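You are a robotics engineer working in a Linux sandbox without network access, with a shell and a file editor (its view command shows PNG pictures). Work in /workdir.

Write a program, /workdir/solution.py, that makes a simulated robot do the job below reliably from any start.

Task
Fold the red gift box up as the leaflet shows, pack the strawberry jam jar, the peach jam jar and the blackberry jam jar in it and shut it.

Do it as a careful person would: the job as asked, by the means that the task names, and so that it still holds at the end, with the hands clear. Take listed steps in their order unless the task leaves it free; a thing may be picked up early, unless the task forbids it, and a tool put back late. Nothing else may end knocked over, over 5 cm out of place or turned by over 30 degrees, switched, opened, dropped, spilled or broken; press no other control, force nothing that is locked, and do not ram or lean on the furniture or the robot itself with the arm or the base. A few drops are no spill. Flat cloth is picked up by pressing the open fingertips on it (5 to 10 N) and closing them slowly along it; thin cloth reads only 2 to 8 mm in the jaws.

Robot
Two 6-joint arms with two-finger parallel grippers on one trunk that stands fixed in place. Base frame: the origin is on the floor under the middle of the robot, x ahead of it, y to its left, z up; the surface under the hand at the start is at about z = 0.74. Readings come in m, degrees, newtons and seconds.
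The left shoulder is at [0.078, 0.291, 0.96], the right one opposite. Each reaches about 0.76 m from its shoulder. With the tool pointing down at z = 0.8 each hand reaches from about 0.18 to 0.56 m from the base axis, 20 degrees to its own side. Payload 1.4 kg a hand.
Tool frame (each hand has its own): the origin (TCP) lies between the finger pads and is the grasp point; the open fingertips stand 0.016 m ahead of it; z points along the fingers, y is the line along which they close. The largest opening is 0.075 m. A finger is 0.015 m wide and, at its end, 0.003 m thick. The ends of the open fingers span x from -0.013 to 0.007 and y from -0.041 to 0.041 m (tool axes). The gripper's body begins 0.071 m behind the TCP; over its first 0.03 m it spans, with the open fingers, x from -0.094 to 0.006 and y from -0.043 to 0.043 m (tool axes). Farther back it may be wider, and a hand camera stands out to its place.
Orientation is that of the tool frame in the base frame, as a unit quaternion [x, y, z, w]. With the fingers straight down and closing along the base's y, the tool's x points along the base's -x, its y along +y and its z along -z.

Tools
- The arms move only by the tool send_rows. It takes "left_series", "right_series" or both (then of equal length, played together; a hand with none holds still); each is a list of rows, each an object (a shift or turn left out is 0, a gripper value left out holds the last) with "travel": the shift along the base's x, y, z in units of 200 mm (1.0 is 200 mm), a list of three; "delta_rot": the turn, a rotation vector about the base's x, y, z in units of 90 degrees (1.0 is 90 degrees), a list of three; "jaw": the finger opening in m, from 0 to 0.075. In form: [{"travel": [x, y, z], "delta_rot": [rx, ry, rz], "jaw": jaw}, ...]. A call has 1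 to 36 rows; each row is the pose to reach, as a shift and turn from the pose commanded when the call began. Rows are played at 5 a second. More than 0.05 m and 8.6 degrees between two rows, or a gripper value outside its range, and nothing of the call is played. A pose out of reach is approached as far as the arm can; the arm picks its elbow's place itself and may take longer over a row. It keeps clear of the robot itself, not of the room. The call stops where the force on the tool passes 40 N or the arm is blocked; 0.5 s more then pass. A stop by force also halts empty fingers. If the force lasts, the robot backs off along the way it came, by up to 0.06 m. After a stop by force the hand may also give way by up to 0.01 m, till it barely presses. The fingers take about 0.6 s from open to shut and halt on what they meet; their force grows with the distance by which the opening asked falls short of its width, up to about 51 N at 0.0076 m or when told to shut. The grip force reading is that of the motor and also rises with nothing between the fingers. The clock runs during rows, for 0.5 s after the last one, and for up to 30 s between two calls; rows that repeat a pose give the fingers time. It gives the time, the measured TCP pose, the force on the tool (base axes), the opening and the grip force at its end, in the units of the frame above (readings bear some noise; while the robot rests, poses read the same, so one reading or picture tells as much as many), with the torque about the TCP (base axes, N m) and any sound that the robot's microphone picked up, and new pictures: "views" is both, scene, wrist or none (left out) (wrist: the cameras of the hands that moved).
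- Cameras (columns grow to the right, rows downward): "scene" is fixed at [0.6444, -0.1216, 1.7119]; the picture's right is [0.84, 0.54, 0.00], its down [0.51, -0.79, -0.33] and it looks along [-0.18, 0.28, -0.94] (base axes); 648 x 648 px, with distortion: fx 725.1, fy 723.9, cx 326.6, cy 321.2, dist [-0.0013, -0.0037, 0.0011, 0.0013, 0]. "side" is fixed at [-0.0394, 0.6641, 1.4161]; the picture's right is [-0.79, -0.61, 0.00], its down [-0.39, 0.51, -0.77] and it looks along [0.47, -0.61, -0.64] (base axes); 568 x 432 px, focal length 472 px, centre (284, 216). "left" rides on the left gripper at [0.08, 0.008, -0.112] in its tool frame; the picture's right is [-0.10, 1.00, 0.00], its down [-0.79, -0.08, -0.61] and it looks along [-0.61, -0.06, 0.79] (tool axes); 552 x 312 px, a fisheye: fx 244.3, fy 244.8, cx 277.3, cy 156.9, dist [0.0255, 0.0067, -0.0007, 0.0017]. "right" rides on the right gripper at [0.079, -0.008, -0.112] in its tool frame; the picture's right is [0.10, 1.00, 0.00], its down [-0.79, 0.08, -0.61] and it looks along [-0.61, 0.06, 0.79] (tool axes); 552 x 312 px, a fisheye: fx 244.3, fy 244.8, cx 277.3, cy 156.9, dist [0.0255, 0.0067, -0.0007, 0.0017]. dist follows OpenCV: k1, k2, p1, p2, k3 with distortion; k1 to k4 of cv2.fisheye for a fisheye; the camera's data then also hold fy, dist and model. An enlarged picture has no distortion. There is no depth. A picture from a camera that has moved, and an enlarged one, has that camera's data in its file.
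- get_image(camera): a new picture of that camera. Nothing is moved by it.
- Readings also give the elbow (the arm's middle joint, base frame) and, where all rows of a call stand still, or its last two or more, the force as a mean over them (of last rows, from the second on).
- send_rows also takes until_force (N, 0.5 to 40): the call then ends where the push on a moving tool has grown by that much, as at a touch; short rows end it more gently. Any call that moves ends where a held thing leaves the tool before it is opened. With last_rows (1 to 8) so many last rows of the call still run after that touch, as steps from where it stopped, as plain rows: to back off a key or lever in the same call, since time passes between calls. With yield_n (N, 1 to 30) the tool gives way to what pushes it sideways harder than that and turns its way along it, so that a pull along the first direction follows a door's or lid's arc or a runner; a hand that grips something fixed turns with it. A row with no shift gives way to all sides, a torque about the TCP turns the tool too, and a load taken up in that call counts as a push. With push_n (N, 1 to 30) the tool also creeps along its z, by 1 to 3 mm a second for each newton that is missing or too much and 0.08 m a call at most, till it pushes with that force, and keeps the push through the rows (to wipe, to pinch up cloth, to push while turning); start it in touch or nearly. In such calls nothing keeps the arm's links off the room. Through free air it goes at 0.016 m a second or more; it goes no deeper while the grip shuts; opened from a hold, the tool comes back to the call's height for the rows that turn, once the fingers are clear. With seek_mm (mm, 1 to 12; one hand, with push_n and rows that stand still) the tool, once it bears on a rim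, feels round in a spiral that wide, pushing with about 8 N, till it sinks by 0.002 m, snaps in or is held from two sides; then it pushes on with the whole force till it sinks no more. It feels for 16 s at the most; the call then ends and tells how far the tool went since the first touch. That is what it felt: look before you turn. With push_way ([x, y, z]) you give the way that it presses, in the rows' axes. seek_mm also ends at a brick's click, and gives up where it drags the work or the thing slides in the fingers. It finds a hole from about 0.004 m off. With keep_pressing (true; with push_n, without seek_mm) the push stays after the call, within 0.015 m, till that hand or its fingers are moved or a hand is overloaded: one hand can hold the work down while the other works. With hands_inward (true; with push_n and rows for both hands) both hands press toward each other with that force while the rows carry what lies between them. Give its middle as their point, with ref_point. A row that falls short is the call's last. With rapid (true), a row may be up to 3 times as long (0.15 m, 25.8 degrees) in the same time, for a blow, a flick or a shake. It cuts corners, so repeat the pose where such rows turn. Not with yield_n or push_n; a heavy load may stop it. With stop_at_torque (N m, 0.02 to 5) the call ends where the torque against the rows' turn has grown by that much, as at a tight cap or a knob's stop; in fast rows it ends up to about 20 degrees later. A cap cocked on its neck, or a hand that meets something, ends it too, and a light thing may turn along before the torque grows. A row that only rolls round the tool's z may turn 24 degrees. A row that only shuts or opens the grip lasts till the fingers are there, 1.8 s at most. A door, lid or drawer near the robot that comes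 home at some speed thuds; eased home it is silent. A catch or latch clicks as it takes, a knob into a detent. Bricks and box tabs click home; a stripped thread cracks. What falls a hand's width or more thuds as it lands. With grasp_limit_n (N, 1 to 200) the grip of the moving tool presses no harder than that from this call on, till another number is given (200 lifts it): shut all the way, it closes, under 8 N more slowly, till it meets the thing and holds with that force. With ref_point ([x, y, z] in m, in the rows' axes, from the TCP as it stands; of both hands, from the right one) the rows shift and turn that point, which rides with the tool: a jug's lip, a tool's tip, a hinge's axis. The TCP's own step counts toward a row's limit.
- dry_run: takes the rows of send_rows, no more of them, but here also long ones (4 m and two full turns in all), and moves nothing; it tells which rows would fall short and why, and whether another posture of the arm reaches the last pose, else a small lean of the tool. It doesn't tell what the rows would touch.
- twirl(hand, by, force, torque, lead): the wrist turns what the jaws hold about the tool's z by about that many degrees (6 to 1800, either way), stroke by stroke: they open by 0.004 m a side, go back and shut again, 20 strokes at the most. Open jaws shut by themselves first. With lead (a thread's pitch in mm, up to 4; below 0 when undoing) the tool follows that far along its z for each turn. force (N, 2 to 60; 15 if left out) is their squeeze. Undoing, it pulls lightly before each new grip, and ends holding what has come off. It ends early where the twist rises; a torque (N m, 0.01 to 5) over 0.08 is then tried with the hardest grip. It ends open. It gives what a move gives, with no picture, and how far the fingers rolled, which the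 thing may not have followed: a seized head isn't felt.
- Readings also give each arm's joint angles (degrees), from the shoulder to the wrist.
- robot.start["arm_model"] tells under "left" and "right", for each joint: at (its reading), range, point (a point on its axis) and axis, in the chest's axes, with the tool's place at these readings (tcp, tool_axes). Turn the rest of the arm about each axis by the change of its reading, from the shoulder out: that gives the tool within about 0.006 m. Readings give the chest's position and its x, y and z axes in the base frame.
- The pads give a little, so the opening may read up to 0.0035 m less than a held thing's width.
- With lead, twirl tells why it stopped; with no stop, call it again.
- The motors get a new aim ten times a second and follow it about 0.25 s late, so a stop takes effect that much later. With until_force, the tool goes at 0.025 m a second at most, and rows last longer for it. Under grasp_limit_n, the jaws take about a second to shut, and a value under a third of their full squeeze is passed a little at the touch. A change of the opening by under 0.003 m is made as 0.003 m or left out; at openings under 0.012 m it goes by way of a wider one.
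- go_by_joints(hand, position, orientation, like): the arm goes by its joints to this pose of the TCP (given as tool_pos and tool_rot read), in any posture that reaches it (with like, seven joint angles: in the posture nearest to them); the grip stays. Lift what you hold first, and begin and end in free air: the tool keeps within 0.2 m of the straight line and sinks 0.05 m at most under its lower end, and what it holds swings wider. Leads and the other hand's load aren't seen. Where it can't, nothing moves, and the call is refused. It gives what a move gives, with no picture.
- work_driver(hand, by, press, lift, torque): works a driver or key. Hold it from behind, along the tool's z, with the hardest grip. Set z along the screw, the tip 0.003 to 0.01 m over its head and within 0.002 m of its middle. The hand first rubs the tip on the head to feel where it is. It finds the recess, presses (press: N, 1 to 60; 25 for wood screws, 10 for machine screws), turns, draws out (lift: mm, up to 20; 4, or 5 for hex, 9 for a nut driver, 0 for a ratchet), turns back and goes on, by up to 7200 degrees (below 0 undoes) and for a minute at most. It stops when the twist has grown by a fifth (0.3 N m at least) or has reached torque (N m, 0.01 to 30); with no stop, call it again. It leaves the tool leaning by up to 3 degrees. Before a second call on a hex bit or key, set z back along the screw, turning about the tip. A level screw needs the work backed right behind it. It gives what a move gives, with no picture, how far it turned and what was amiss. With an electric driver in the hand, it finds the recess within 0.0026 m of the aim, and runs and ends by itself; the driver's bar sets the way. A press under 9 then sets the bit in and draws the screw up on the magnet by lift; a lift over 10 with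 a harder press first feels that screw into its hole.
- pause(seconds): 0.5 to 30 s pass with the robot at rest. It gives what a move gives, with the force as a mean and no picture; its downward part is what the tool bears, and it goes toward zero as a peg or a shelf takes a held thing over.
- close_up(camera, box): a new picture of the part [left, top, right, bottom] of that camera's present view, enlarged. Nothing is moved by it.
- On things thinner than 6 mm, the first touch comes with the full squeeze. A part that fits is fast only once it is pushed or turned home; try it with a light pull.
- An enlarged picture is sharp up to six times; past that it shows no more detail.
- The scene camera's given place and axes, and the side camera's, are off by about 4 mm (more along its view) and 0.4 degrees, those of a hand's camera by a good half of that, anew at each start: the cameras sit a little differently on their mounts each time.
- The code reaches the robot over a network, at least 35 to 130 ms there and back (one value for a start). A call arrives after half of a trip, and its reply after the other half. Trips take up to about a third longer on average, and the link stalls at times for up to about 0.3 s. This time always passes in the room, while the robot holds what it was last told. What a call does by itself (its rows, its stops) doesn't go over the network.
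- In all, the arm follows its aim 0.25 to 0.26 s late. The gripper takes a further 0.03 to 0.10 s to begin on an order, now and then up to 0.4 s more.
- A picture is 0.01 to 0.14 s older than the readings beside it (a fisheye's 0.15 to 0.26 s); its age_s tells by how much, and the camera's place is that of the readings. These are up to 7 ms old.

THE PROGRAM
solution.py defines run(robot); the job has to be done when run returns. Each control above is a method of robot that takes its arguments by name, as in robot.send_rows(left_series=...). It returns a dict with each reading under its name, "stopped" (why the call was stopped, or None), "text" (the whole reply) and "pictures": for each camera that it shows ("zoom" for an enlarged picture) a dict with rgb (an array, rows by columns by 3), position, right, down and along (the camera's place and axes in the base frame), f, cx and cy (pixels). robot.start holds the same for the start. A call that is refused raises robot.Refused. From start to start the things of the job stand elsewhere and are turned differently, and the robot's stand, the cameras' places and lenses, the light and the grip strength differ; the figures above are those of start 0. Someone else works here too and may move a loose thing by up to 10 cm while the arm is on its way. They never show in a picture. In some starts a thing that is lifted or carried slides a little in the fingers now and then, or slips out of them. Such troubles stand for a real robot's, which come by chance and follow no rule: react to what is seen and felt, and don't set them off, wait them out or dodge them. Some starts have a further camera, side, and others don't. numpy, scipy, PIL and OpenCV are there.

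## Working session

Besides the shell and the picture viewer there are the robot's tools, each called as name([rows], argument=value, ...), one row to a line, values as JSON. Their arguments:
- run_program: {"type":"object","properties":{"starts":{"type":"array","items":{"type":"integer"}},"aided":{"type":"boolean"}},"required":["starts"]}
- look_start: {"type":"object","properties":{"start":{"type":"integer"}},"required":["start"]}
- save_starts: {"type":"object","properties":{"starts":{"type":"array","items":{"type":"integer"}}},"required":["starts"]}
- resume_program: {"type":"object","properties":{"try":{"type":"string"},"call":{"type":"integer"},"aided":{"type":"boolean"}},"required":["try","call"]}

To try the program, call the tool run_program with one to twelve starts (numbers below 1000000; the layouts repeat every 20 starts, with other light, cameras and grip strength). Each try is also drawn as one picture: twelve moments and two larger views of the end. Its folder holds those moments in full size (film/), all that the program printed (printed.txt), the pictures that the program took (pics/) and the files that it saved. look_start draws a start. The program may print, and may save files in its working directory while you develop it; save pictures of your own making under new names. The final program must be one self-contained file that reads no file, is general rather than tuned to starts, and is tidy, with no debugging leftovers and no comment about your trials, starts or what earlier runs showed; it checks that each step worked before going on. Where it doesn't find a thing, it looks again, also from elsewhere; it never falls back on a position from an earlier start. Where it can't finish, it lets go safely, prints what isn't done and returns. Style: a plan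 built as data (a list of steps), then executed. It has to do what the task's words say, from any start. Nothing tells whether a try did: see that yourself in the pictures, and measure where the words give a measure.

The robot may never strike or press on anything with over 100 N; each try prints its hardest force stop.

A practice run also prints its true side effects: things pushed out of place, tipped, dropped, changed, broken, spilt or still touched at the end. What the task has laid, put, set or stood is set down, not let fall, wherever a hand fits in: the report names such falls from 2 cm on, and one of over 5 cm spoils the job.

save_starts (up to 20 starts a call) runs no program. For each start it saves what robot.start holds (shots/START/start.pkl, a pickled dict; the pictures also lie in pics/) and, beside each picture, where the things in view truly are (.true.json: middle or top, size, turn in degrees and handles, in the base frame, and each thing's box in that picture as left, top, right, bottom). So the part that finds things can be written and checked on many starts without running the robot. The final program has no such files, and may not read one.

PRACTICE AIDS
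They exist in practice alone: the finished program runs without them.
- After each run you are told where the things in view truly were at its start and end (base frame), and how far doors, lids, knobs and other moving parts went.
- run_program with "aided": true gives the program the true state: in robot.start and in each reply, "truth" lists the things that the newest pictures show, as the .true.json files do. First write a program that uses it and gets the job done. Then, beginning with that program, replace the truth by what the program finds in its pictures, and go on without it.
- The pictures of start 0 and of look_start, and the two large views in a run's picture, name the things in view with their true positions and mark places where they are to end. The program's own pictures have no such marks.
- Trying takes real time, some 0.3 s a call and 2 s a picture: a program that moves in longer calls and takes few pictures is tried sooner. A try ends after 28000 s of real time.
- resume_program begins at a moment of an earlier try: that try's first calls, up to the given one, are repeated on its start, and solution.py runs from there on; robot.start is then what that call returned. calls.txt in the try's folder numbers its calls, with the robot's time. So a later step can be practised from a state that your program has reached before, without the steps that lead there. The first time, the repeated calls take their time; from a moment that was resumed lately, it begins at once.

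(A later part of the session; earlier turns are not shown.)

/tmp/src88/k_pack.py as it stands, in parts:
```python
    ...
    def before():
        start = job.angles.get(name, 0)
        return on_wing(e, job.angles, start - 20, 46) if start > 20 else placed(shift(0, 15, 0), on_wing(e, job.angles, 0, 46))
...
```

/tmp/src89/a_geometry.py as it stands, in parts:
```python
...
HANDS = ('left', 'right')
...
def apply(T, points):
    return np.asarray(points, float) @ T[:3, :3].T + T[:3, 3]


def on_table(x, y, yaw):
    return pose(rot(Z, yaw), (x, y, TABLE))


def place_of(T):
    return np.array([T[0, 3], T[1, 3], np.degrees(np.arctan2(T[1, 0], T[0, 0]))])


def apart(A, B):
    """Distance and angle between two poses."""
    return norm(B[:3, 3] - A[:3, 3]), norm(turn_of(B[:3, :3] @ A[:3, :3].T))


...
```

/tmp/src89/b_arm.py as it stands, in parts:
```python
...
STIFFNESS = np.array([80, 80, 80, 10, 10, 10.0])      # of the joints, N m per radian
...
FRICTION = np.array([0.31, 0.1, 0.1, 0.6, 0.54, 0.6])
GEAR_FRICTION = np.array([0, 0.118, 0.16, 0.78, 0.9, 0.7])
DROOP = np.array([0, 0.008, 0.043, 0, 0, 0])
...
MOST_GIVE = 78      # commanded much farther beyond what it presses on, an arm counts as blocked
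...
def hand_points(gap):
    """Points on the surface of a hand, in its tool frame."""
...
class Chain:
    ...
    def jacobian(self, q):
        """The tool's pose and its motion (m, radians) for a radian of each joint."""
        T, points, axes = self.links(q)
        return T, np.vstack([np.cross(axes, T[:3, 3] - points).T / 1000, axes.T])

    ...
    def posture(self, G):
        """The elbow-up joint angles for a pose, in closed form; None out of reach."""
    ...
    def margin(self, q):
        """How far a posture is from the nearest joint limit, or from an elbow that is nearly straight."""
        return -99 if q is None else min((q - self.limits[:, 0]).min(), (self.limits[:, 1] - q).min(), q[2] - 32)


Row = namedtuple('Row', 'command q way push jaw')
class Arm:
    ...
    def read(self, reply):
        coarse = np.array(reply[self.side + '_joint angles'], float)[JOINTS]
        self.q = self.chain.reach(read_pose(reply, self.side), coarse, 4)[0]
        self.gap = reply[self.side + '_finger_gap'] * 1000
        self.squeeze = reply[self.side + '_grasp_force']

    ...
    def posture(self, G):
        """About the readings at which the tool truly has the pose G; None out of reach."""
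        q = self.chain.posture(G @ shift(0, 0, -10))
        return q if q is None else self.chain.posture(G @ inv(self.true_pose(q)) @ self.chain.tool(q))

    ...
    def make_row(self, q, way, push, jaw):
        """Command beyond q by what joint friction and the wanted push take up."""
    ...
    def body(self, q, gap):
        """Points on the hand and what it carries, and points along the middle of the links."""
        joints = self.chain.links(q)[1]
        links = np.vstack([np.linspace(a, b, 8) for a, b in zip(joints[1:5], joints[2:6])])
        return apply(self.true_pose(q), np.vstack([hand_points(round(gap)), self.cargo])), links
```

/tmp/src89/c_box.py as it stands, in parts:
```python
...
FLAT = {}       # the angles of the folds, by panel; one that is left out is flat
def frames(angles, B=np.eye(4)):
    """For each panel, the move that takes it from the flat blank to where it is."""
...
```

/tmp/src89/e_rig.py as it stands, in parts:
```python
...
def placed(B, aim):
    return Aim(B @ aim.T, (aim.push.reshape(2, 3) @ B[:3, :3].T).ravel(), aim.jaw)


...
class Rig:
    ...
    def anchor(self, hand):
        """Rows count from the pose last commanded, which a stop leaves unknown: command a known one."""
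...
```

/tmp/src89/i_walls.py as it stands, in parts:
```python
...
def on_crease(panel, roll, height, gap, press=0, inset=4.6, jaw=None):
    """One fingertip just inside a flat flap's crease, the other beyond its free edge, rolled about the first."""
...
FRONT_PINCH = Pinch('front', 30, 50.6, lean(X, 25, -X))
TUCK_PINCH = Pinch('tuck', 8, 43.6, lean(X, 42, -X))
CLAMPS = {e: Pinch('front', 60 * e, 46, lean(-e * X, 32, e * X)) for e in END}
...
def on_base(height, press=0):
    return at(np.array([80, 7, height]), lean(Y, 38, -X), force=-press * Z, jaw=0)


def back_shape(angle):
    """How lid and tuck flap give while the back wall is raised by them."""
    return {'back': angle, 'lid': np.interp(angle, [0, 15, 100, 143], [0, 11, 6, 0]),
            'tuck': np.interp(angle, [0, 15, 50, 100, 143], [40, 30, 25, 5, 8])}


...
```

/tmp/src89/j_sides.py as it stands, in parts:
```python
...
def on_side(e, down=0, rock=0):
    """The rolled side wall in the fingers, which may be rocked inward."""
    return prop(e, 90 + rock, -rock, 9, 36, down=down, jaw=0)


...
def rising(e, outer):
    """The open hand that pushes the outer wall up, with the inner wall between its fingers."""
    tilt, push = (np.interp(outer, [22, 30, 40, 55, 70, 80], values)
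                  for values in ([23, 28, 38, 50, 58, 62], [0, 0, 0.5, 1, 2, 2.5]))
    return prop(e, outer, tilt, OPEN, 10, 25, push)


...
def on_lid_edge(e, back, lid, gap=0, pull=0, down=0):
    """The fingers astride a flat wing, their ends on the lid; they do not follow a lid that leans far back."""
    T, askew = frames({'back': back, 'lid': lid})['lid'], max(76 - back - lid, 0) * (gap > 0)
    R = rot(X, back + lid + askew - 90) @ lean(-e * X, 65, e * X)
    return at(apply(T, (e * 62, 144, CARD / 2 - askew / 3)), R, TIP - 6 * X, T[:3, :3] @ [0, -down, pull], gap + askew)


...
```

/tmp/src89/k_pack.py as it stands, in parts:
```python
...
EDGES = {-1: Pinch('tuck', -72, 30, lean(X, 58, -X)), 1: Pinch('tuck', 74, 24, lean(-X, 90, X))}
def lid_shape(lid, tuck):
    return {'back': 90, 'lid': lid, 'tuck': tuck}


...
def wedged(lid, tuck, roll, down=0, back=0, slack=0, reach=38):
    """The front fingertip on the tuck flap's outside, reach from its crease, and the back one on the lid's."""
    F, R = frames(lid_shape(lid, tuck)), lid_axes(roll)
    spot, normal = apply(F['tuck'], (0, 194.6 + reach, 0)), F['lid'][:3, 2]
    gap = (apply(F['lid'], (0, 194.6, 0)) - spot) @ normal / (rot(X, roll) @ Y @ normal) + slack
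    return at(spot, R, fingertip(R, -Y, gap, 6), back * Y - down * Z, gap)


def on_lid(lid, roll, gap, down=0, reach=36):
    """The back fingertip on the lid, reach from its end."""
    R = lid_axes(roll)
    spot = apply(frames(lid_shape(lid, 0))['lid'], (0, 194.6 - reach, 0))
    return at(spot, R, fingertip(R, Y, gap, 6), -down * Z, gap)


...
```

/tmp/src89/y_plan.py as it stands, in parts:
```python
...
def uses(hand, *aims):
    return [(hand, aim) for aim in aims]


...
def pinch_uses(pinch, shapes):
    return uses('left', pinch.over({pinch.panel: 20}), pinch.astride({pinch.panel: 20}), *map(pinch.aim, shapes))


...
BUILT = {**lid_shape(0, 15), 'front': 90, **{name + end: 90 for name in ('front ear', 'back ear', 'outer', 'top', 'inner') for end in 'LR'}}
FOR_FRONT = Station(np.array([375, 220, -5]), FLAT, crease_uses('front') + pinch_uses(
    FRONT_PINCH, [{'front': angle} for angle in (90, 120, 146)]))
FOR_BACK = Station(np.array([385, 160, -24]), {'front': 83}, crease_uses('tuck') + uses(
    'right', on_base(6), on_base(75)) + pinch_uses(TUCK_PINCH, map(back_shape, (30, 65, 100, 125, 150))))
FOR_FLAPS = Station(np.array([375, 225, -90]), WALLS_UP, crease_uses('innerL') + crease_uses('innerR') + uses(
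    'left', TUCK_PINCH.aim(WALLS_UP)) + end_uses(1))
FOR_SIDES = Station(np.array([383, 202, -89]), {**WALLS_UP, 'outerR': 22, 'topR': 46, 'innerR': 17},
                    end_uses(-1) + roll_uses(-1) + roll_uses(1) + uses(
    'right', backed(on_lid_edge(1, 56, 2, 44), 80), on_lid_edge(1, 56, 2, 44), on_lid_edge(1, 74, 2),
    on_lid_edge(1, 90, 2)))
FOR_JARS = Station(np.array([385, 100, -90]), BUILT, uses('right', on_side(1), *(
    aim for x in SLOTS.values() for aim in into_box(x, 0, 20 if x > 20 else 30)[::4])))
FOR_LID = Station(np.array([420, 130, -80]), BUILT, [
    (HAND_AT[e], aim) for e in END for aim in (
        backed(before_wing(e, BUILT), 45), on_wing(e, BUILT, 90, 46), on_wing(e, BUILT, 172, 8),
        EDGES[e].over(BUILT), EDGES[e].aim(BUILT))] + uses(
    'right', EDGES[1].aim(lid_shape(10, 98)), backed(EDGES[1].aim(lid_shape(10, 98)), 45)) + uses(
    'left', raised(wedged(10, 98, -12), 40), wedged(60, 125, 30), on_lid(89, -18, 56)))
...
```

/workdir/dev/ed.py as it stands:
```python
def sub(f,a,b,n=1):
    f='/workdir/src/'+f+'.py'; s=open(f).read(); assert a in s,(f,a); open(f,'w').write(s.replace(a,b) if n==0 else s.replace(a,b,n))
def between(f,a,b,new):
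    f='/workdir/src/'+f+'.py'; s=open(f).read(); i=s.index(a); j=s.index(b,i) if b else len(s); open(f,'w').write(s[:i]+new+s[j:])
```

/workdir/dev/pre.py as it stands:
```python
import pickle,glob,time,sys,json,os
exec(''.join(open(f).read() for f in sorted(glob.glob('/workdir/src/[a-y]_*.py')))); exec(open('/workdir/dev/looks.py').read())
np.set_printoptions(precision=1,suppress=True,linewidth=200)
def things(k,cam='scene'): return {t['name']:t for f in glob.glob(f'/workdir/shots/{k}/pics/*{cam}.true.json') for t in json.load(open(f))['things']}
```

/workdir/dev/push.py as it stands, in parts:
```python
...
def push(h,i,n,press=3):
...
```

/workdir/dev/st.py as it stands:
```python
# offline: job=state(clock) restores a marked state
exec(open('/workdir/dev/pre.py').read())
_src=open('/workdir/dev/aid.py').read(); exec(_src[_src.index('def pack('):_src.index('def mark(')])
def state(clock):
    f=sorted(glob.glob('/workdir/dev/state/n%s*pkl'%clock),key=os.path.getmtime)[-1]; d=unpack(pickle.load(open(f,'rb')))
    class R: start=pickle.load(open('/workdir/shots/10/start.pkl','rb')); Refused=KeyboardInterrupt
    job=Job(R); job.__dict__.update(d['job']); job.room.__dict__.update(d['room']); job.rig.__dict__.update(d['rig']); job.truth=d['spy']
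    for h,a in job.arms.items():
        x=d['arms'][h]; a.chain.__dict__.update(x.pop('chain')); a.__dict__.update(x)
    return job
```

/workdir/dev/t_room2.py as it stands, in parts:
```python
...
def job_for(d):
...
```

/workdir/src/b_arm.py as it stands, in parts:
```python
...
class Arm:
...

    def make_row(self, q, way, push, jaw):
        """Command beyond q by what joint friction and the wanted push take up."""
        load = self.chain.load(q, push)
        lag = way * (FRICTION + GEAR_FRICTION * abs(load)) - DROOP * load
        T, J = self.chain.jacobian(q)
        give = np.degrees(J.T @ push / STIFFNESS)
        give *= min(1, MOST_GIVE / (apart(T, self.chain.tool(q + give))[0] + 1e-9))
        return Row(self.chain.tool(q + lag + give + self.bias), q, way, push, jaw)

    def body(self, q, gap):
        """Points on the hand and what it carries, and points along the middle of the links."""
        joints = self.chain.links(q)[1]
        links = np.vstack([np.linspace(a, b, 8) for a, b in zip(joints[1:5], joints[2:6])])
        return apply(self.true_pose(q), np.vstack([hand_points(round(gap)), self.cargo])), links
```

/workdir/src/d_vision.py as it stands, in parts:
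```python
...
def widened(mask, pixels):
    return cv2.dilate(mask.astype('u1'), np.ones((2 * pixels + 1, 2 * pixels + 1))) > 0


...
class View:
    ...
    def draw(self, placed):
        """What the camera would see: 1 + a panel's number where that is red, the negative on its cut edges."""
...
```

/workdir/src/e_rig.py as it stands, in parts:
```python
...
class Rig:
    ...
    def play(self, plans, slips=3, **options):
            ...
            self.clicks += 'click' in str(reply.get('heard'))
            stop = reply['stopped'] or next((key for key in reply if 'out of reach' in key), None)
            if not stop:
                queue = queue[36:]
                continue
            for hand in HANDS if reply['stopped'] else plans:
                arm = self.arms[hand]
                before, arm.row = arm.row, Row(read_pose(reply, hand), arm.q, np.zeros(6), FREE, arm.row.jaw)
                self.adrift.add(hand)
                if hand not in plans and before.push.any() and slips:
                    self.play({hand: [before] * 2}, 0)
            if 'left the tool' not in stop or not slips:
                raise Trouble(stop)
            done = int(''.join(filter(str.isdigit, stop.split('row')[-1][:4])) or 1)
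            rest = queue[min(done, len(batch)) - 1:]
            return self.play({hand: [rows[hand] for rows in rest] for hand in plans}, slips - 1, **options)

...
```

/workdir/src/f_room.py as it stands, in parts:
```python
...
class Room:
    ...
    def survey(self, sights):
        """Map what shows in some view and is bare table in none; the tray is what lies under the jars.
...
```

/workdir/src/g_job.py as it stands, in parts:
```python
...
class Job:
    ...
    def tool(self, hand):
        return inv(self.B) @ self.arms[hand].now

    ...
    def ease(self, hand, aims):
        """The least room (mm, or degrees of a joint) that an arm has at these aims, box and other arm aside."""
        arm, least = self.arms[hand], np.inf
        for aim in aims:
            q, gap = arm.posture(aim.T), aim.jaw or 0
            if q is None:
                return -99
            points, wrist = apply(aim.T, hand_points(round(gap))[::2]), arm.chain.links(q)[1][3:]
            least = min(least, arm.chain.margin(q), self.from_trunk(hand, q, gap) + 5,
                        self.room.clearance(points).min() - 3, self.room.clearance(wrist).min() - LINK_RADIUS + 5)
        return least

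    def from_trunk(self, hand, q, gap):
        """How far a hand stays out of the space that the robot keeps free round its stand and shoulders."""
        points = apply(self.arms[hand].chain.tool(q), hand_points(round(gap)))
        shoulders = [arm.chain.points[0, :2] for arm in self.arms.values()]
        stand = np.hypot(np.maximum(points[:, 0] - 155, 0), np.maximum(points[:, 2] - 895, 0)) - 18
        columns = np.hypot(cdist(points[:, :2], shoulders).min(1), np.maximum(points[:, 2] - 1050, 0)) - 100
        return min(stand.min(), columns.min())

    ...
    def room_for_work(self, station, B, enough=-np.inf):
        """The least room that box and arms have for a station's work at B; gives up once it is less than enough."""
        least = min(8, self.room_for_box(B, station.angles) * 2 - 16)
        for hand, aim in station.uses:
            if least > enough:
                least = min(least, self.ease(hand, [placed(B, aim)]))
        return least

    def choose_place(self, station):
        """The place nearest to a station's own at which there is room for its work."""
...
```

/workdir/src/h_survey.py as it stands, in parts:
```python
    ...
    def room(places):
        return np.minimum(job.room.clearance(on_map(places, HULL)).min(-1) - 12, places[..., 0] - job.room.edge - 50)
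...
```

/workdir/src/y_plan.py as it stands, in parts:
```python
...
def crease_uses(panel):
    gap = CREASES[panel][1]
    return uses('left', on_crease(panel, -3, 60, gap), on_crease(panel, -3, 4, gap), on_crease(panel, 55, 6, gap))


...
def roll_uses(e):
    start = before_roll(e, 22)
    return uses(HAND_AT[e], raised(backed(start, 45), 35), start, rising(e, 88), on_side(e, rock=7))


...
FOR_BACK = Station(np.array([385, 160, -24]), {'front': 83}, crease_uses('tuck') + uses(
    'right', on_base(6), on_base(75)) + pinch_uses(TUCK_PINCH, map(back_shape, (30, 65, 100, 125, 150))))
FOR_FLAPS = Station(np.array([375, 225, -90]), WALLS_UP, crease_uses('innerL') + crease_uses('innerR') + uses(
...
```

```bash
cd /workdir; awk '/^## 5/{f=1} /^## 6 take/{exit} f' runs/089_start38/log.txt | cut -c1-200; for s in 21 23 24 25 28 29 32 34 35 38 39; do echo -n "$s: "; awk '/^## 1 fold/{f=1} /^## 2/{f=0} f' runs/089_start$s/log.txt | grep -o "front=[0-9]*" | tr '\n' ' '; echo -n " | "; awk '/^## 2/{f=1} /^## 6/{f=0} f' runs/089_start$s/log.txt | grep -o " front=[0-9]*\|^## [345] [a-z]* the [a-z]* [a-z]*" | sed 's/## //;s/ the / /;s/front=//' | tr '\n' ' ' | cut -c1-400; echo; done
```

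```text
## 5 roll the left side wall in and lock it [389. 202. -90.]
384 701s stand_by/travel l(-216,13,152) e(-2,-0,1) g30.2
385 703s let_go/release r(49,-45,36) e(1,1,-0) g2.6 S50
386 705s let_go/release r(48,-47,36) e(1,1,-0) g27.5 front=83
387 706s approach/let_go r(77,-47,81) e(-0,1,-1) g27.5
388 710s approach/travel r(140,112,99) e(3,2,-8) g63.5
391 712s build_side/hold_lid r(64,105,74) e(-1,1,1) g63.5
392 715s build_side/hold_lid r(62,81,91) e(-1,3,0) g13.9 back=67 box -2,-7,-3,0,0
393 717s hold_lid/pinch r(63,74,94) e(-1,1,3) g2.3 S30 outerR=18 back=71 lid=5 box -0,-3,-1,2,1
394 720s build_side/hold_lid r(62,48,98) e(-2,-2,4) g2.3 S31 back=88 lid=4 box 1,-4,0,1,1
395 723s approach/travel l(-133,-17,99) e(-0,-0,-2) g75.1 box 1,-4,0,1,1
398 726s build_side/roll_side l(-116,0,28) e(-1,2,2) g75.1 wingL=-2
399 730s build_side/roll_side l(-78,-5,81) e(1,-3,-4) g75.1 frontearL=92 outerL=88 backearL=89
400 732s build_side/roll_side l(-83,-3,62) e(1,-3,-5) g45.5 outerL=90
401 734s build_side/roll_side l(-73,-7,52) e(2,-5,-4) g45.8 topL=70 innerL=28 backearL=90
402 736s build_side/roll_side l(-71,-7,44) e(2,-4,-3) g42.9 topL=83 innerL=34
403 738s build_side/roll_side l(-77,-4,36) e(2,-2,0) g29.3 topL=92 innerL=52
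404 739s build_side/roll_side l(-83,-2,35) e(1,-0,4) g18.8 innerL=69
405 740s lock_side/squeeze_side l(-83,-4,34) e(3,2,7) g18.0 S50 r(0,-4,1) topL=87 innerL=76 backearL=96
406 742s lock_side/squeeze_side l(-88,-3,35) e(1,3,7) g8.4 S51 frontearL=90 topL=69 innerL=111 backearL=90 wingR=0
407 744s lock_side/squeeze_side l(-87,-3,35) e(-2,3,8) g10.1 S50 topL=76 innerL=105
   !! {'heard': 'click'}
408 746s lock_side/pinch l(-88,-3,35) e(-2,4,7) g11.6 S6 front=86 topL=80 innerL=101
409 747s build_side/lock_side l(-88,-3,35) e(-2,4,7) g11.0 S50 topL=79
410 749s build_side/lock_side l(-89,-2,35) e(1,5,7) g8.7 S50 topL=70 innerL=110 box 2,2,-1,0,0
MARK  411 749.9
## 5 roll the right side wall in and lock it [384. 201. -90.]
412 754s approach/let_go r(146,50,131) e(0,1,-2) g40.3 box 2,2,-1,0,0
413 759s approach/travel r(133,-21,94) e(2,-1,-1) g75.1 box 2,2,-1,0,0
   LOOK 415 [-0.7  0.3 -0.1] 0.72 innerR:23-12 innerL:110-14 topL:70+14 calls 2
416 762s build_side/roll_side r(115,-2,25) e(-0,0,1) g75.1 frontearR=90
417 766s build_side/roll_side r(80,-4,83) e(0,-1,-2) g75.1 outerR=84 topR=49 backearR=89
418 768s build_side/roll_side r(86,-9,61) e(1,-5,-6) g45.5
419 770s build_side/roll_side r(73,-10,52) e(-1,-5,-3) g45.5 outerR=88 topR=69 innerR=31
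420 772s build_side/roll_side r(70,-10,46) e(-2,-5,-2) g42.9 outerR=90 topR=79 innerR=36 backearR=90
421 773s build_side/roll_side r(76,-7,38) e(-2,-2,2) g28.4 topR=98 innerR=44
422 774s build_side/roll_side r(81,-7,37) e(-2,-1,7) g18.8 innerR=60
423 776s lock_side/squeeze_side r(80,-8,43) e(-7,1,16) g17.1 S50 r(-1,3,0) frontearR=93 topR=93 innerR=68 backearR=93 box -2,4,1,4,2
424 778s lock_side/squeeze_side r(85,-7,40) e(-5,2,12) g11.3 S50 topR=72 innerR=101 backearR=92 topL=69 innerL=111 box -2,3,1,1,1
425 779s lock_side/squeeze_side r(83,-9,43) e(-5,3,16) g11.9 S50 innerR=102 backearR=94 topL=70 innerL=110 box -3,5,2,4,2
426 780s lock_side/squeeze_side r(86,-7,39) e(-5,1,11) g8.4 S46 frontearR=90 topR=62 innerR=117 backearR=90 topL=69 innerL=111 box -3,3,1,1,0
427 782s lock_side/squeeze_side r(86,-9,41) e(-4,3,14) g9.6 S50 topR=69 innerR=111 topL=70 box -5,5,2,2,1
428 784s lock_side/pinch r(86,-9,38) e(-3,3,10) g10.7 S11 topR=72 innerR=108 topL=69 box -4,5,2,1,0
   !! {'heard': 'click'}
429 786s build_side/lock_side r(85,-10,35) e(-3,2,7) g11.3 S9 topR=81 innerR=99 box -4,5,2,0,0
430 787s build_side/lock_side r(86,-10,35) e(-3,2,7) g10.4 S50 box -5,5,2,0,0
431 788s build_side/lock_side r(86,-9,35) e(-6,3,7) g8.7 S50 topR=72 innerR=108 box -4,5,2,0,0
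MARK  432 789.3
## 6 move the box to where the hands can work on it [386. 200. -91.]
433 791s let_go/release l(-88,-3,35) e(-1,-0,-0) g8.4 S50 box -4,5,1,1,0
434 792s let_go/release l(-87,-2,35) e(0,1,0) g33.6 outerL=88 topL=66 innerL=90 box -4,5,1,1,1
435 794s park/let_go l(-87,-32,79) e(-0,4,0) g33.6 frontearL=88 outerL=52 topL=51 innerL=66 backearL=87 box -4,5,1,2,1
436 798s park/travel l(-337,-160,224) e(-1,-1,-0) g33.6 front=88 lid=3 box -4,5,1,2,1
437 802s bring/carry r(87,-8,36) e(-3,-0,-0) g8.7 S50 box 92,5,3,3,1
438 805s let_go/release r(87,-8,36) e(-3,-0,0) g33.6 innerR=106 box -5,5,1,0,0
439 806s bring/let_go r(89,-39,81) e(-1,1,0) g33.6 box -5,5,1,0,0
   LOOK 441 [-0.2  5.2 -0.5] 0.71 calls 2
MARK  442 808.0
21: front=24 front=38 front=150 front=89 front=83 front=80 front=81 front=152 front=89 front=87 front=79  |  78  75  70  71 3 move box to 3 lift right side 3 lift left side 3 fold right back  90 3 fold right front 3 crease right side 4 move box to  88 4 fold left back  89 4 fold left front  90 4 crease left side 5 roll left side  88 5 roll right side 

23: front=38 front=150 front=89 front=83 front=79  |  73  69 3 move box to 3 lift right side 3 lift left side 3 fold right back  90 3 fold right front 3 crease right side 4 move box to  88  83 4 fold left back  89 4 fold left front  90 4 crease left side 5 roll left side  83  85  87 5 roll right side 

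24: front=38 front=150 front=89 front=83 front=78  |  74  70  69 3 move box to 3 lift right side 3 lift left side 3 fold right back  90 3 fold right front 3 crease right side 4 move box to  83 4 fold left back  89 4 fold left front 4 crease left side 5 roll left side  90  83  85  87 5 roll right side  88 

25: front=38 front=150 front=89 front=84 front=79  |  78  75  70 3 move box to 3 lift right side 3 lift left side 3 fold right back  90 3 fold right front 3 crease right side 4 move box to  84 4 fold left back  90 4 fold left front 4 crease left side  91 5 roll left side  84  81  85  88 5 roll right side  88 

28: front=38 front=150 front=89 front=83 front=79  |  75  68 3 move box to 3 lift right side 3 lift left side 3 lift left side 3 lift left side 3 lift left side 3 lift left side 

29: front=38 front=150 front=89 front=83 front=78  |  71  68 3 move box to 3 lift right side 3 lift left side 3 fold right back  90 3 fold right front 3 crease right side 4 move box to  83 4 fold left back  89 4 fold left front 4 crease left side  90 5 roll left side  86  83  84  87 5 roll right side  89 

32: front=38 front=150 front=88 front=83 front=78  |  72  68 3 move box to 3 lift right side 3 lift left side 3 fold right back  89 3 fold right front 3 crease right side 4 move box to  83 4 fold left back  89 4 fold left front  90 4 crease left side 5 roll left side  83  79  78  73 5 roll left side 5 roll right side 

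34: front=38 front=149 front=89 front=82 front=80 front=152 front=89 front=87 front=79  |  73  68  70 3 move box to 3 lift right side 3 lift left side 3 fold right back  90 3 fold right front 3 crease right side 4 move box to  87 4 fold left back  89 4 fold left front  90 4 crease left side 5 roll left side  87 5 roll right side 

35: front=38 front=149 front=89 front=82 front=79 front=82 front=78  |  70  67 3 move box to 3 lift right side 3 lift left side 3 fold right back  66  89 3 fold right front 3 crease right side 4 move box to  82 4 fold left back  88 4 fold left front  90 4 crease left side 5 roll left side  82  84  87 5 roll right side 

38: front=25 front=38 front=150 front=89 front=83 front=82 front=78  |  74  70 3 move box to 3 lift right side 3 lift left side 3 fold right back  90 3 fold right front 3 crease right side 4 move box to  89  83 4 fold left back  89 4 fold left front  90 4 crease left side 5 roll left side  83  86 5 roll right side 

39: front=39 front=150 front=89 front=83 front=79  |  74  70  68 3 move box to 3 lift right side 3 lift left side 3 fold right back  90 3 fold right front 3 crease right side 4 move box to  83 4 fold left back  89 4 fold left front 4 crease left side  90 5 roll left side  83  80  84  87 5 roll right side  88 
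```

```bash
cd /workdir; awk '/^## 3 lift the left/{f++} f==1' runs/089_start28/log.txt | cut -c1-330; cat runs/089_start28/printed.txt | head -5 | cut -c1-500; for s in 21 23 24 25 26 28 29 32 34 35 38 39; do echo -n "$s: "; grep -A30 "^## . move the box" runs/089_start$s/log.txt | grep "^## . [^m]" | awk '!s[$2]++' | grep -o "\[.*\]" | tr -d '.' | tr -s ' ' | tr '\n' ' '; echo; done; grep -h '!!' runs/089_start*/log.txt | sed 's/row [0-9]*/row N/g' | cut -c1-130 | sort | uniq -c | sort -rn
```

```text
## 3 lift the left side flap off the table [378. 218. -85.]
221 408s approach/travel l(-186,-1,61) e(0,-1,0) g71.6
224 410s action/lift_flap l(-188,2,12) e(-1,2,1) g71.6
225 411s lift_flap/settle l(-187,1,11) e(0,1,0) g71.6
   !! {'left hand out of reach, approached as far as the arm can': "row 8 (row 8: the arm would meet the robot's body; short by 0.007 m and 1.0 degrees)"}
226 413s action/lift_flap l(-188,-3,3) e(0,0,0) g71.6
TROUBLE left hand out of reach, approached as far as the arm can lift_flap/move/move/play/play
229 415s let_go/release l(-187,-3,3) e(1,-0,0) g74.6
   !! {'left hand out of reach, approached as far as the arm can': "row 1 (row 1: the arm would meet the robot's body; short by 0.018 m and 1.0 degrees)"}
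230 416s recover/let_go l(-187,-3,3) e(0,0,0) g74.6
UNFINISHED {'front': 68, 'tuck': 21, 'back': 72, 'lid': 4, 'innerR': 24}
MARK  233 417.8
Could not lift the left side flap off the table: left hand out of reach, approached as far as the arm can.
Could not lift the left side flap off the table: left hand out of reach, approached as far as the arm can.
Could not lift the left side flap off the table: left hand out of reach, approached as far as the arm can.
Could not lift the left side flap off the table: left hand out of reach, approached as far as the arm can.
Could not lift the left side flap off the table: left hand out of reach, approached as far as the arm can.
21: [371 216 -5] [397 160 -24] [381 222 -90] [384 204 -89] [386 113 -88] [425 158 -81] 
23: [396 161 -24] [385 223 -89] [385 203 -89] [386 110 -88] [407 159 -80] 
24: [368 221 -9] [395 163 -24] [381 224 -89] [385 202 -89] [384 106 -90] [426 157 -80] 
25: [385 146 -24] [375 223 -90] [386 203 -89] [389 100 -88] [408 143 -80] 
26: [362 190 -9] [386 162 -24] [414 194 -84] 
28: [374 221 -8] [405 161 -24] [377 222 -84] 
29: [394 160 -24] [381 222 -89] [384 203 -89] [386 112 -88] [417 143 -81] 
32: [394 160 -24] [384 220 -90] [384 203 -89] [385 110 -88] [408 155 -80] 
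34: [397 162 -24] [382 223 -90] [383 202 -89] [385 110 -88] [408 127 -80] 
35: [371 219 -7] [366 162 -19] [380 224 -90] [382 200 -90] [387 116 -88] [414 142 -81] 
38: [389 160 -24] [383 237 -90] [385 204 -89] [394 109 -88] [416 160 -81] 
39: [405 164 -23] [387 221 -89] [384 203 -89] [387 109 -88] [424 158 -81] 
     25    !! {'stopped': 'stopped in row N (left hand): the held thing left the tool; the commanded pose is now the measured one', 'stopp
     20    !! {'heard': 'click'}
     11    !! {'left hand out of reach, approached as far as the arm can': "row N (row N: the arm would meet the robot's body; short by 0.
      2    !! {'stopped': 'stopped in row N (right hand): the held thing left the tool; the commanded pose is now the measured one', 'stop
      1    !! {'stopped': 'stopped in row N (right hand): the arm was blocked (hand on something outside); the commanded pose is now the m
```

```bash
cd /workdir; cat > /tmp/t.py <<'E'
exec(open('/workdir/dev/st.py').read())
import re
def clock_before(s,what):
    L=open(f'/workdir/runs/089_start{s}/log.txt').read().split('\n'); i=[k for k,l in enumerate(L) if l.startswith('##') and what in l][0]
    return [l for l in L[:i] if l.startswith('MARK')][-1].split()[-1]
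for s in (28,25,21,35,24,29):
    job=state(clock_before(s,'lift the left side')); arm=job.arms['left']; out=[]
    for roll,press in ((-3,0),(-3,15),(11,15),(28,15),(55,15)):
        aim=placed(job.B,on_crease('innerL',roll,4,72 if roll<0 else 55,press)); q=arm.posture(aim.T); C=arm.make_row(q,np.zeros(6),aim.push,72).command; q2=arm.chain.posture(C)
        P=apply(C,hand_points(72 if roll<0 else 55)); out.append((round(job.from_trunk('left',q2,72)),round(arm.chain.margin(q2)),P[P[:,0].argmin()].round()))
    print(s,place_of(job.B),job.room.edge,arm.errors[:2],*out)
E
python3 /tmp/t.py
```

```text
28 [378.5 218.4 -84.5] 235 [15.  -8.3] (28, 32, array([201., 426., 819.])) (-8, 30, array([165., 418., 820.])) (-10, 26, array([163., 386., 831.])) (-4, 25, array([169., 327., 818.])) (18, 31, array([191., 295., 783.]))
25 [375.3 219.  -89.8] 170 [-9.  -5.5] (57, 41, array([230., 429., 822.])) (25, 39, array([198., 423., 819.])) (19, 33, array([192., 392., 829.])) (19, 31, array([192., 334., 815.])) (35, 33, array([208., 309., 780.]))
21 [381.6 217.3 -89.5] 180 [-4.2  1.8] (57, 40, array([230., 389., 824.])) (24, 38, array([197., 384., 822.])) (18, 33, array([191., 354., 826.])) (20, 31, array([193., 333., 819.])) (37, 35, array([210., 304., 787.]))
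35 [380.7 220.7 -89.9] 170 [-16.9  -5.9] (66, 44, array([239., 431., 821.])) (35, 42, array([208., 427., 818.])) (28, 37, array([201., 358., 823.])) (28, 34, array([201., 338., 815.])) (43, 36, array([216., 314., 783.]))
24 [381.6 219.7 -89.3] 230 [-1.5  3.1] (55, 40, array([228., 390., 823.])) (22, 38, array([195., 385., 821.])) (16, 32, array([189., 354., 825.])) (17, 31, array([190., 333., 818.])) (35, 35, array([208., 305., 786.]))
29 [381.1 217.7 -88.9] 180 [-7.6 -1.4] (56, 41, array([229., 422., 822.])) (25, 39, array([198., 417., 820.])) (20, 34, array([193., 349., 824.])) (21, 32, array([194., 328., 816.])) (38, 36, array([211., 302., 782.]))
```

```bash
cd /workdir; python3 - <<'E'
exec(open('dev/ed.py').read())
between('b_arm',"    def make_row(self","    def body(self",'''    def give(self, q, push):
        """How far the soft joints have to be commanded beyond q for a push."""
        if not push.any():
            return np.zeros(6)
        T, J = self.chain.jacobian(q)
        give = np.degrees(J.T @ push / STIFFNESS)
        return give * min(1, MOST_GIVE / (apart(T, self.chain.tool(q + give))[0] + 1e-9))

    def make_row(self, q, way, push, jaw):
        """Command beyond q by what joint friction and the wanted push take up."""
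        load = self.chain.load(q, push)
        lag = way * (FRICTION + GEAR_FRICTION * abs(load)) - DROOP * load
        return Row(self.chain.tool(q + lag + self.give(q, push) + self.bias), q, way, push, jaw)

''')
sub('g_job','''            least = min(least, arm.chain.margin(q), self.from_trunk(hand, q, gap) + 5,
''','''            asked = q + arm.give(q, aim.push)
            least = min(least, arm.chain.margin(q), arm.chain.margin(asked) + 4, self.from_trunk(hand, asked, gap) + 5,
''')
sub('e_rig','''                self.adrift.add(hand)
                if hand not in plans and before.push.any() and slips:
''','''                self.adrift.add(hand)
                if not reply['stopped']:
                    self.anchor(hand)
                elif hand not in plans and before.push.any() and slips:
''')
sub('y_plan','''on_crease(panel, -3, 4, gap), on_crease(panel, 55, 6, gap))''','''on_crease(panel, -3, 4, gap),
                *(on_crease(panel, roll, 4, gap, 15) for roll in (5, 25)), on_crease(panel, 55, 6, gap, 15))''')
E
cat > /tmp/t.py <<'E'
exec(open('/workdir/dev/st.py').read())
exec(open('/workdir/dev/t_room2.py').read().split("if __name__")[0])
def clock_before(s,what):
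    L=open(f'/workdir/runs/089_start{s}/log.txt').read().split('\n'); i=[k for k,l in enumerate(L) if l.startswith('##') and what in l][0]
    return [l for l in L[:i] if l.startswith('MARK')][-1].split()[-1]
def job_of(s):
    job=state(clock_before(s,'1 ')); n,j2,S=job_for(f'/workdir/runs/089_start{s}'); v=S[1][0]; blank=widened(v.draw(frames(FLAT,j2.B))!=0,3); job.room.survey([(w,widened(a,24)|blank) for w,a in S]); return job
if __name__=='__main__':
  for s in (21,23,24,25,26,28,29,32,34,35,38,39):
    job=job_of(s); out=[]
    for st in (FOR_FRONT,FOR_BACK,FOR_FLAPS,FOR_SIDES,FOR_JARS,FOR_LID):
        p=job.choose_place(st); out.append('%d,%d,%d:%.0f'%(*p,job.room_for_work(st,on_table(*p))))
    print(s,job.room.edge,job.arms['left'].errors[:2].round(),*out,flush=True)
E
cp /tmp/t.py dev/t_places.py; sed -i "s/if l.startswith('##') and what in l/if l.startswith('## '+what) or l.startswith('##') and len(what)>3 and what in l/" dev/t_places.py; time python3 dev/t_places.py
```

```text
21 180 [-4.  2.] 375,220,-5:8 395,160,-24:8 375,225,-90:8 383,202,-89:8 385,100,-90:8 430,160,-80:5
23 225 [-3.  6.] 375,220,-5:8 395,160,-24:8 375,225,-90:8 383,202,-89:8 385,100,-90:8 410,160,-80:5
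24 230 [-1.  3.] 375,220,-5:8 395,160,-24:8 375,225,-90:8 383,202,-89:8 385,100,-90:8 430,160,-80:2
25 170 [-9. -6.] 375,220,-5:8 385,160,-24:8 375,225,-90:8 383,202,-89:8 385,100,-90:8 410,145,-80:6
26 275 [-13.   7.] 375,220,-5:8 385,160,-24:8 375,225,-90:8 383,202,-89:8 385,100,-90:8 410,145,-80:6
28 235 [15. -8.] 375,220,-5:8 405,160,-24:8 395,225,-85:8 383,202,-89:8 385,100,-90:8 430,145,-80:2
29 185 [-8. -1.] 375,220,-5:8 395,175,-24:8 375,225,-90:8 383,202,-89:8 385,100,-90:8 420,145,-80:5
32 165 [-3.  5.] 375,220,-5:8 395,160,-24:8 375,225,-90:8 383,202,-89:8 385,100,-90:8 410,160,-80:5
34 225 [0. 8.] 375,220,-5:8 395,160,-24:8 375,225,-90:8 383,202,-89:8 385,100,-90:8 410,130,-80:4
35 170 [-17.  -6.] 375,220,-5:8 375,160,-19:8 375,225,-90:8 383,202,-89:8 385,100,-90:8 420,145,-80:3
38 225 [-15.   9.] 375,220,-5:8 385,160,-24:8 375,240,-90:8 383,202,-89:8 385,100,-90:8 420,160,-80:4
39 235 [-1.  3.] 375,220,-5:8 405,160,-24:8 375,225,-90:8 383,202,-89:8 385,100,-90:8 430,160,-80:5
real	0m41.594s
user	0m41.624s
sys	0m0.160s
```

```bash
cd /workdir; cat > /tmp/t2.py <<'E'
exec(open('/workdir/dev/t_places.py').read().split("if __name__")[0])
extra={'FRONT':uses('left',FRONT_PINCH.aim({'front':128},4),FRONT_PINCH.aim({'front':148},23),FRONT_PINCH.aim({'front':158},25)),
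'BACK':uses('right',on_base(5.8,11))+uses('left',TUCK_PINCH.aim(back_shape(104),5),TUCK_PINCH.aim(back_shape(150),4)),
'FLAPS':uses('left',CLAMPS[-1].aim({'front':90},8)),
'SIDES':uses('right',CLAMPS[1].aim({'front':90},8),on_lid_edge(1,90,2,0,1.5,6),on_side(1,15,7),on_side(1,15))+uses('left',on_side(-1,15,7),on_side(-1,15)),
'LID':uses('right',EDGES[1].aim(BUILT,6),EDGES[1].aim(lid_shape(10,98),5))+uses('left',EDGES[-1].aim(BUILT,6),wedged(16,110,-10,6.5),wedged(55,129,27,5,1.2),on_lid(89,-18,56,8),on_lid(90,3,28,14))}
for s in (21,24,28,35,38,39):
    job=job_of(s); out=[]
    for n,U in extra.items():
        st=globals()['FOR_'+n]; B=on_table(*job.choose_place(st)); out.append(n+' '+','.join('%.0f'%job.ease(h,[placed(B,a)]) for h,a in U))
    print(s,*out,flush=True)
E
python3 /tmp/t2.py
```

```text
Traceback (most recent call last):
  File "/tmp/t2.py", line 1, in <module>
    exec(open('/workdir/dev/t_places.py').read().split("if __name__")[0])
    ~~~~^^^^^^^^^^^^^^^^^^^^^^^^^^^^^^^^^^^^^^^^^^^^^^^^^^^^^^^^^^^^^^^^^
  File "<string>", line 2
    exec(open('/workdir/dev/t_room2.py').read().split("
                                                      ^
SyntaxError: unterminated string literal (detected at line 2)
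```

```bash
cd /workdir; sed -i '1s/.*/__name__="x"; exec(open("\/workdir\/dev\/t_places.py").read())/' /tmp/t2.py; python3 /tmp/t2.py
```

```text
21 FRONT 45,30,20 BACK 25,48,13 FLAPS 18 SIDES 50,25,15,15,0,-2 LID 19,7,31,31,35,37,55
24 FRONT 45,29,19 BACK 28,48,13 FLAPS 18 SIDES 53,41,16,15,-1,-3 LID 14,5,30,32,35,37,55
28 FRONT 41,27,17 BACK 32,46,8 FLAPS 23 SIDES 51,36,10,10,-13,-13 LID 18,5,29,37,32,43,51
35 FRONT 49,30,20 BACK 38,48,14 FLAPS 19 SIDES 46,42,27,27,11,9 LID 14,6,32,31,37,36,57
38 FRONT 48,29,19 BACK 41,49,16 FLAPS 18 SIDES 52,34,26,26,10,8 LID 15,7,30,31,36,37,56
39 FRONT 45,34,24 BACK 38,50,11 FLAPS 18 SIDES 50,43,17,17,-2,-4 LID 16,8,31,31,35,37,55
```

```bash
cd /workdir; python3 - <<'E'
exec(open('dev/ed.py').read())
sub('y_plan',"start, rising(e, 88), on_side(e, rock=7))","start, rising(e, 88), on_side(e, rock=7), on_side(e, 14))")
sub('y_plan',"""pinch_uses(TUCK_PINCH, map(back_shape, (30, 65, 100, 125, 150))))""","""pinch_uses(TUCK_PINCH, map(back_shape, (30, 65, 100, 125, 150))))""")
E
python3 dev/t_places.py; cat > /tmp/t3.py <<'E'
__name__="x"; exec(open("/workdir/dev/t_places.py").read())
for s in (28,24):
  for ex in ((28,0),(-28,0),(20,12),(20,-12),(-20,-12)):
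    for hs in ((1,1),(1,-1)):
        job=job_of(s); out=[]
        for h,k in zip(HANDS,hs): a=job.arms[h]; a.errors=a.errors.copy(); a.errors[:2]=np.array(ex)*k
        for st in (FOR_FRONT,FOR_BACK,FOR_FLAPS,FOR_SIDES,FOR_JARS,FOR_LID):
            p=job.choose_place(st); out.append('%d,%d,%d:%.0f'%(*p,job.room_for_work(st,on_table(*p))))
        print(s,ex,hs,*out,flush=True)
  break
E
python3 /tmp/t3.py; python3 - <<'E'
exec(open('/workdir/dev/st.py').read())
__name__="x"; exec(open("/workdir/dev/t_places.py").read())
for s in (21,23,24,25,26,28,29,32,34,35,38,39):
    job=state(clock_before(s,'1 ')); print(s,*[job.arms[h].errors[:2].round() for h in HANDS],end='; ')
E
```

```text
21 180 [-4.  2.] 375,220,-5:8 395,160,-24:8 375,225,-90:8 393,202,-89:8 385,100,-90:8 430,160,-80:5
23 225 [-3.  6.] 375,220,-5:8 395,160,-24:8 375,225,-90:8 393,202,-89:8 385,100,-90:8 410,160,-80:5
24 230 [-1.  3.] 375,220,-5:8 395,160,-24:8 375,225,-90:8 393,202,-89:8 385,100,-90:8 430,160,-80:2
25 170 [-9. -6.] 375,220,-5:8 385,160,-24:8 375,225,-90:8 393,202,-89:8 385,100,-90:8 410,145,-80:6
26 275 [-13.   7.] 375,220,-5:8 385,160,-24:8 375,225,-90:8 383,202,-89:8 385,100,-90:8 410,145,-80:6
28 235 [15. -8.] 375,220,-5:8 405,160,-24:8 395,225,-85:8 403,202,-89:8 385,100,-90:8 430,145,-80:2
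29 185 [-8. -1.] 375,220,-5:8 395,175,-24:8 375,225,-90:8 393,202,-89:8 385,100,-90:8 420,145,-80:5
32 165 [-3.  5.] 375,220,-5:8 395,160,-24:8 375,225,-90:8 393,202,-89:8 385,100,-90:8 410,160,-80:5
34 225 [0. 8.] 375,220,-5:8 395,160,-24:8 375,225,-90:8 393,202,-89:8 385,100,-90:8 410,130,-80:4
35 170 [-17.  -6.] 375,220,-5:8 375,160,-19:8 375,225,-90:8 383,202,-89:8 385,100,-90:8 420,145,-80:3
38 225 [-15.   9.] 375,220,-5:8 385,160,-24:8 375,240,-90:8 383,202,-89:8 385,100,-90:8 420,160,-80:4
39 235 [-1.  3.] 375,220,-5:8 405,160,-24:8 375,225,-90:8 393,202,-89:8 385,100,-90:8 430,160,-80:5
28 (28, 0) (1, 1) 375,220,-5:8 405,160,-19:8 395,225,-90:8 413,202,-94:8 385,100,-90:8 430,160,-80:1
28 (28, 0) (1, -1) 375,220,-5:8 405,160,-19:8 385,210,-90:2 413,187,-94:8 385,100,-90:8 430,130,-85:4
28 (-28, 0) (1, 1) 375,220,-5:8 385,160,-24:8 375,225,-90:8 383,202,-89:8 385,100,-90:8 430,115,-85:3
28 (-28, 0) (1, -1) 375,220,-5:8 385,160,-24:8 375,225,-90:8 393,202,-89:8 385,100,-90:8 430,160,-80:1
28 (20, 12) (1, 1) 375,220,-5:8 395,160,-19:8 385,225,-90:8 403,202,-94:8 385,100,-90:8 430,175,-80:2
28 (20, 12) (1, -1) 375,220,-5:8 395,160,-19:8 385,210,-90:2 403,187,-94:8 385,100,-90:8 440,115,-85:5
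28 (20, -12) (1, 1) 375,220,-5:8 395,160,-19:8 405,225,-85:8 403,202,-94:8 385,100,-90:8 430,145,-80:2
28 (20, -12) (1, -1) 375,220,-5:8 395,160,-19:8 395,225,-85:8 403,202,-94:8 385,100,-90:8 440,130,-85:2
28 (-20, -12) (1, 1) 375,220,-5:8 385,160,-24:8 365,225,-85:8 383,202,-89:8 385,100,-90:8 400,145,-80:4
28 (-20, -12) (1, -1) 375,220,-5:8 385,160,-24:8 375,225,-90:8 383,202,-89:8 385,100,-90:8 430,160,-80:1
21 [-4.  2.] [11. -4.]; 23 [-3.  6.] [-8.  5.]; 24 [-1.  3.] [12.  6.]; 25 [-9. -6.] [-13.  -3.]; 26 [-13.   7.] [-13.   4.]; 28 [15. -8.] [21. -8.]; 29 [-8. -1.] [-2.  0.]; 32 [-3.  5.] [-11.  -0.]; 34 [0. 8.] [-15.   3.]; 35 [-17.  -6.] [-2. -6.]; 38 [-15.   9.] [-1. 10.]; 39 [-1.  3.] [ 8. -2.]; 
```

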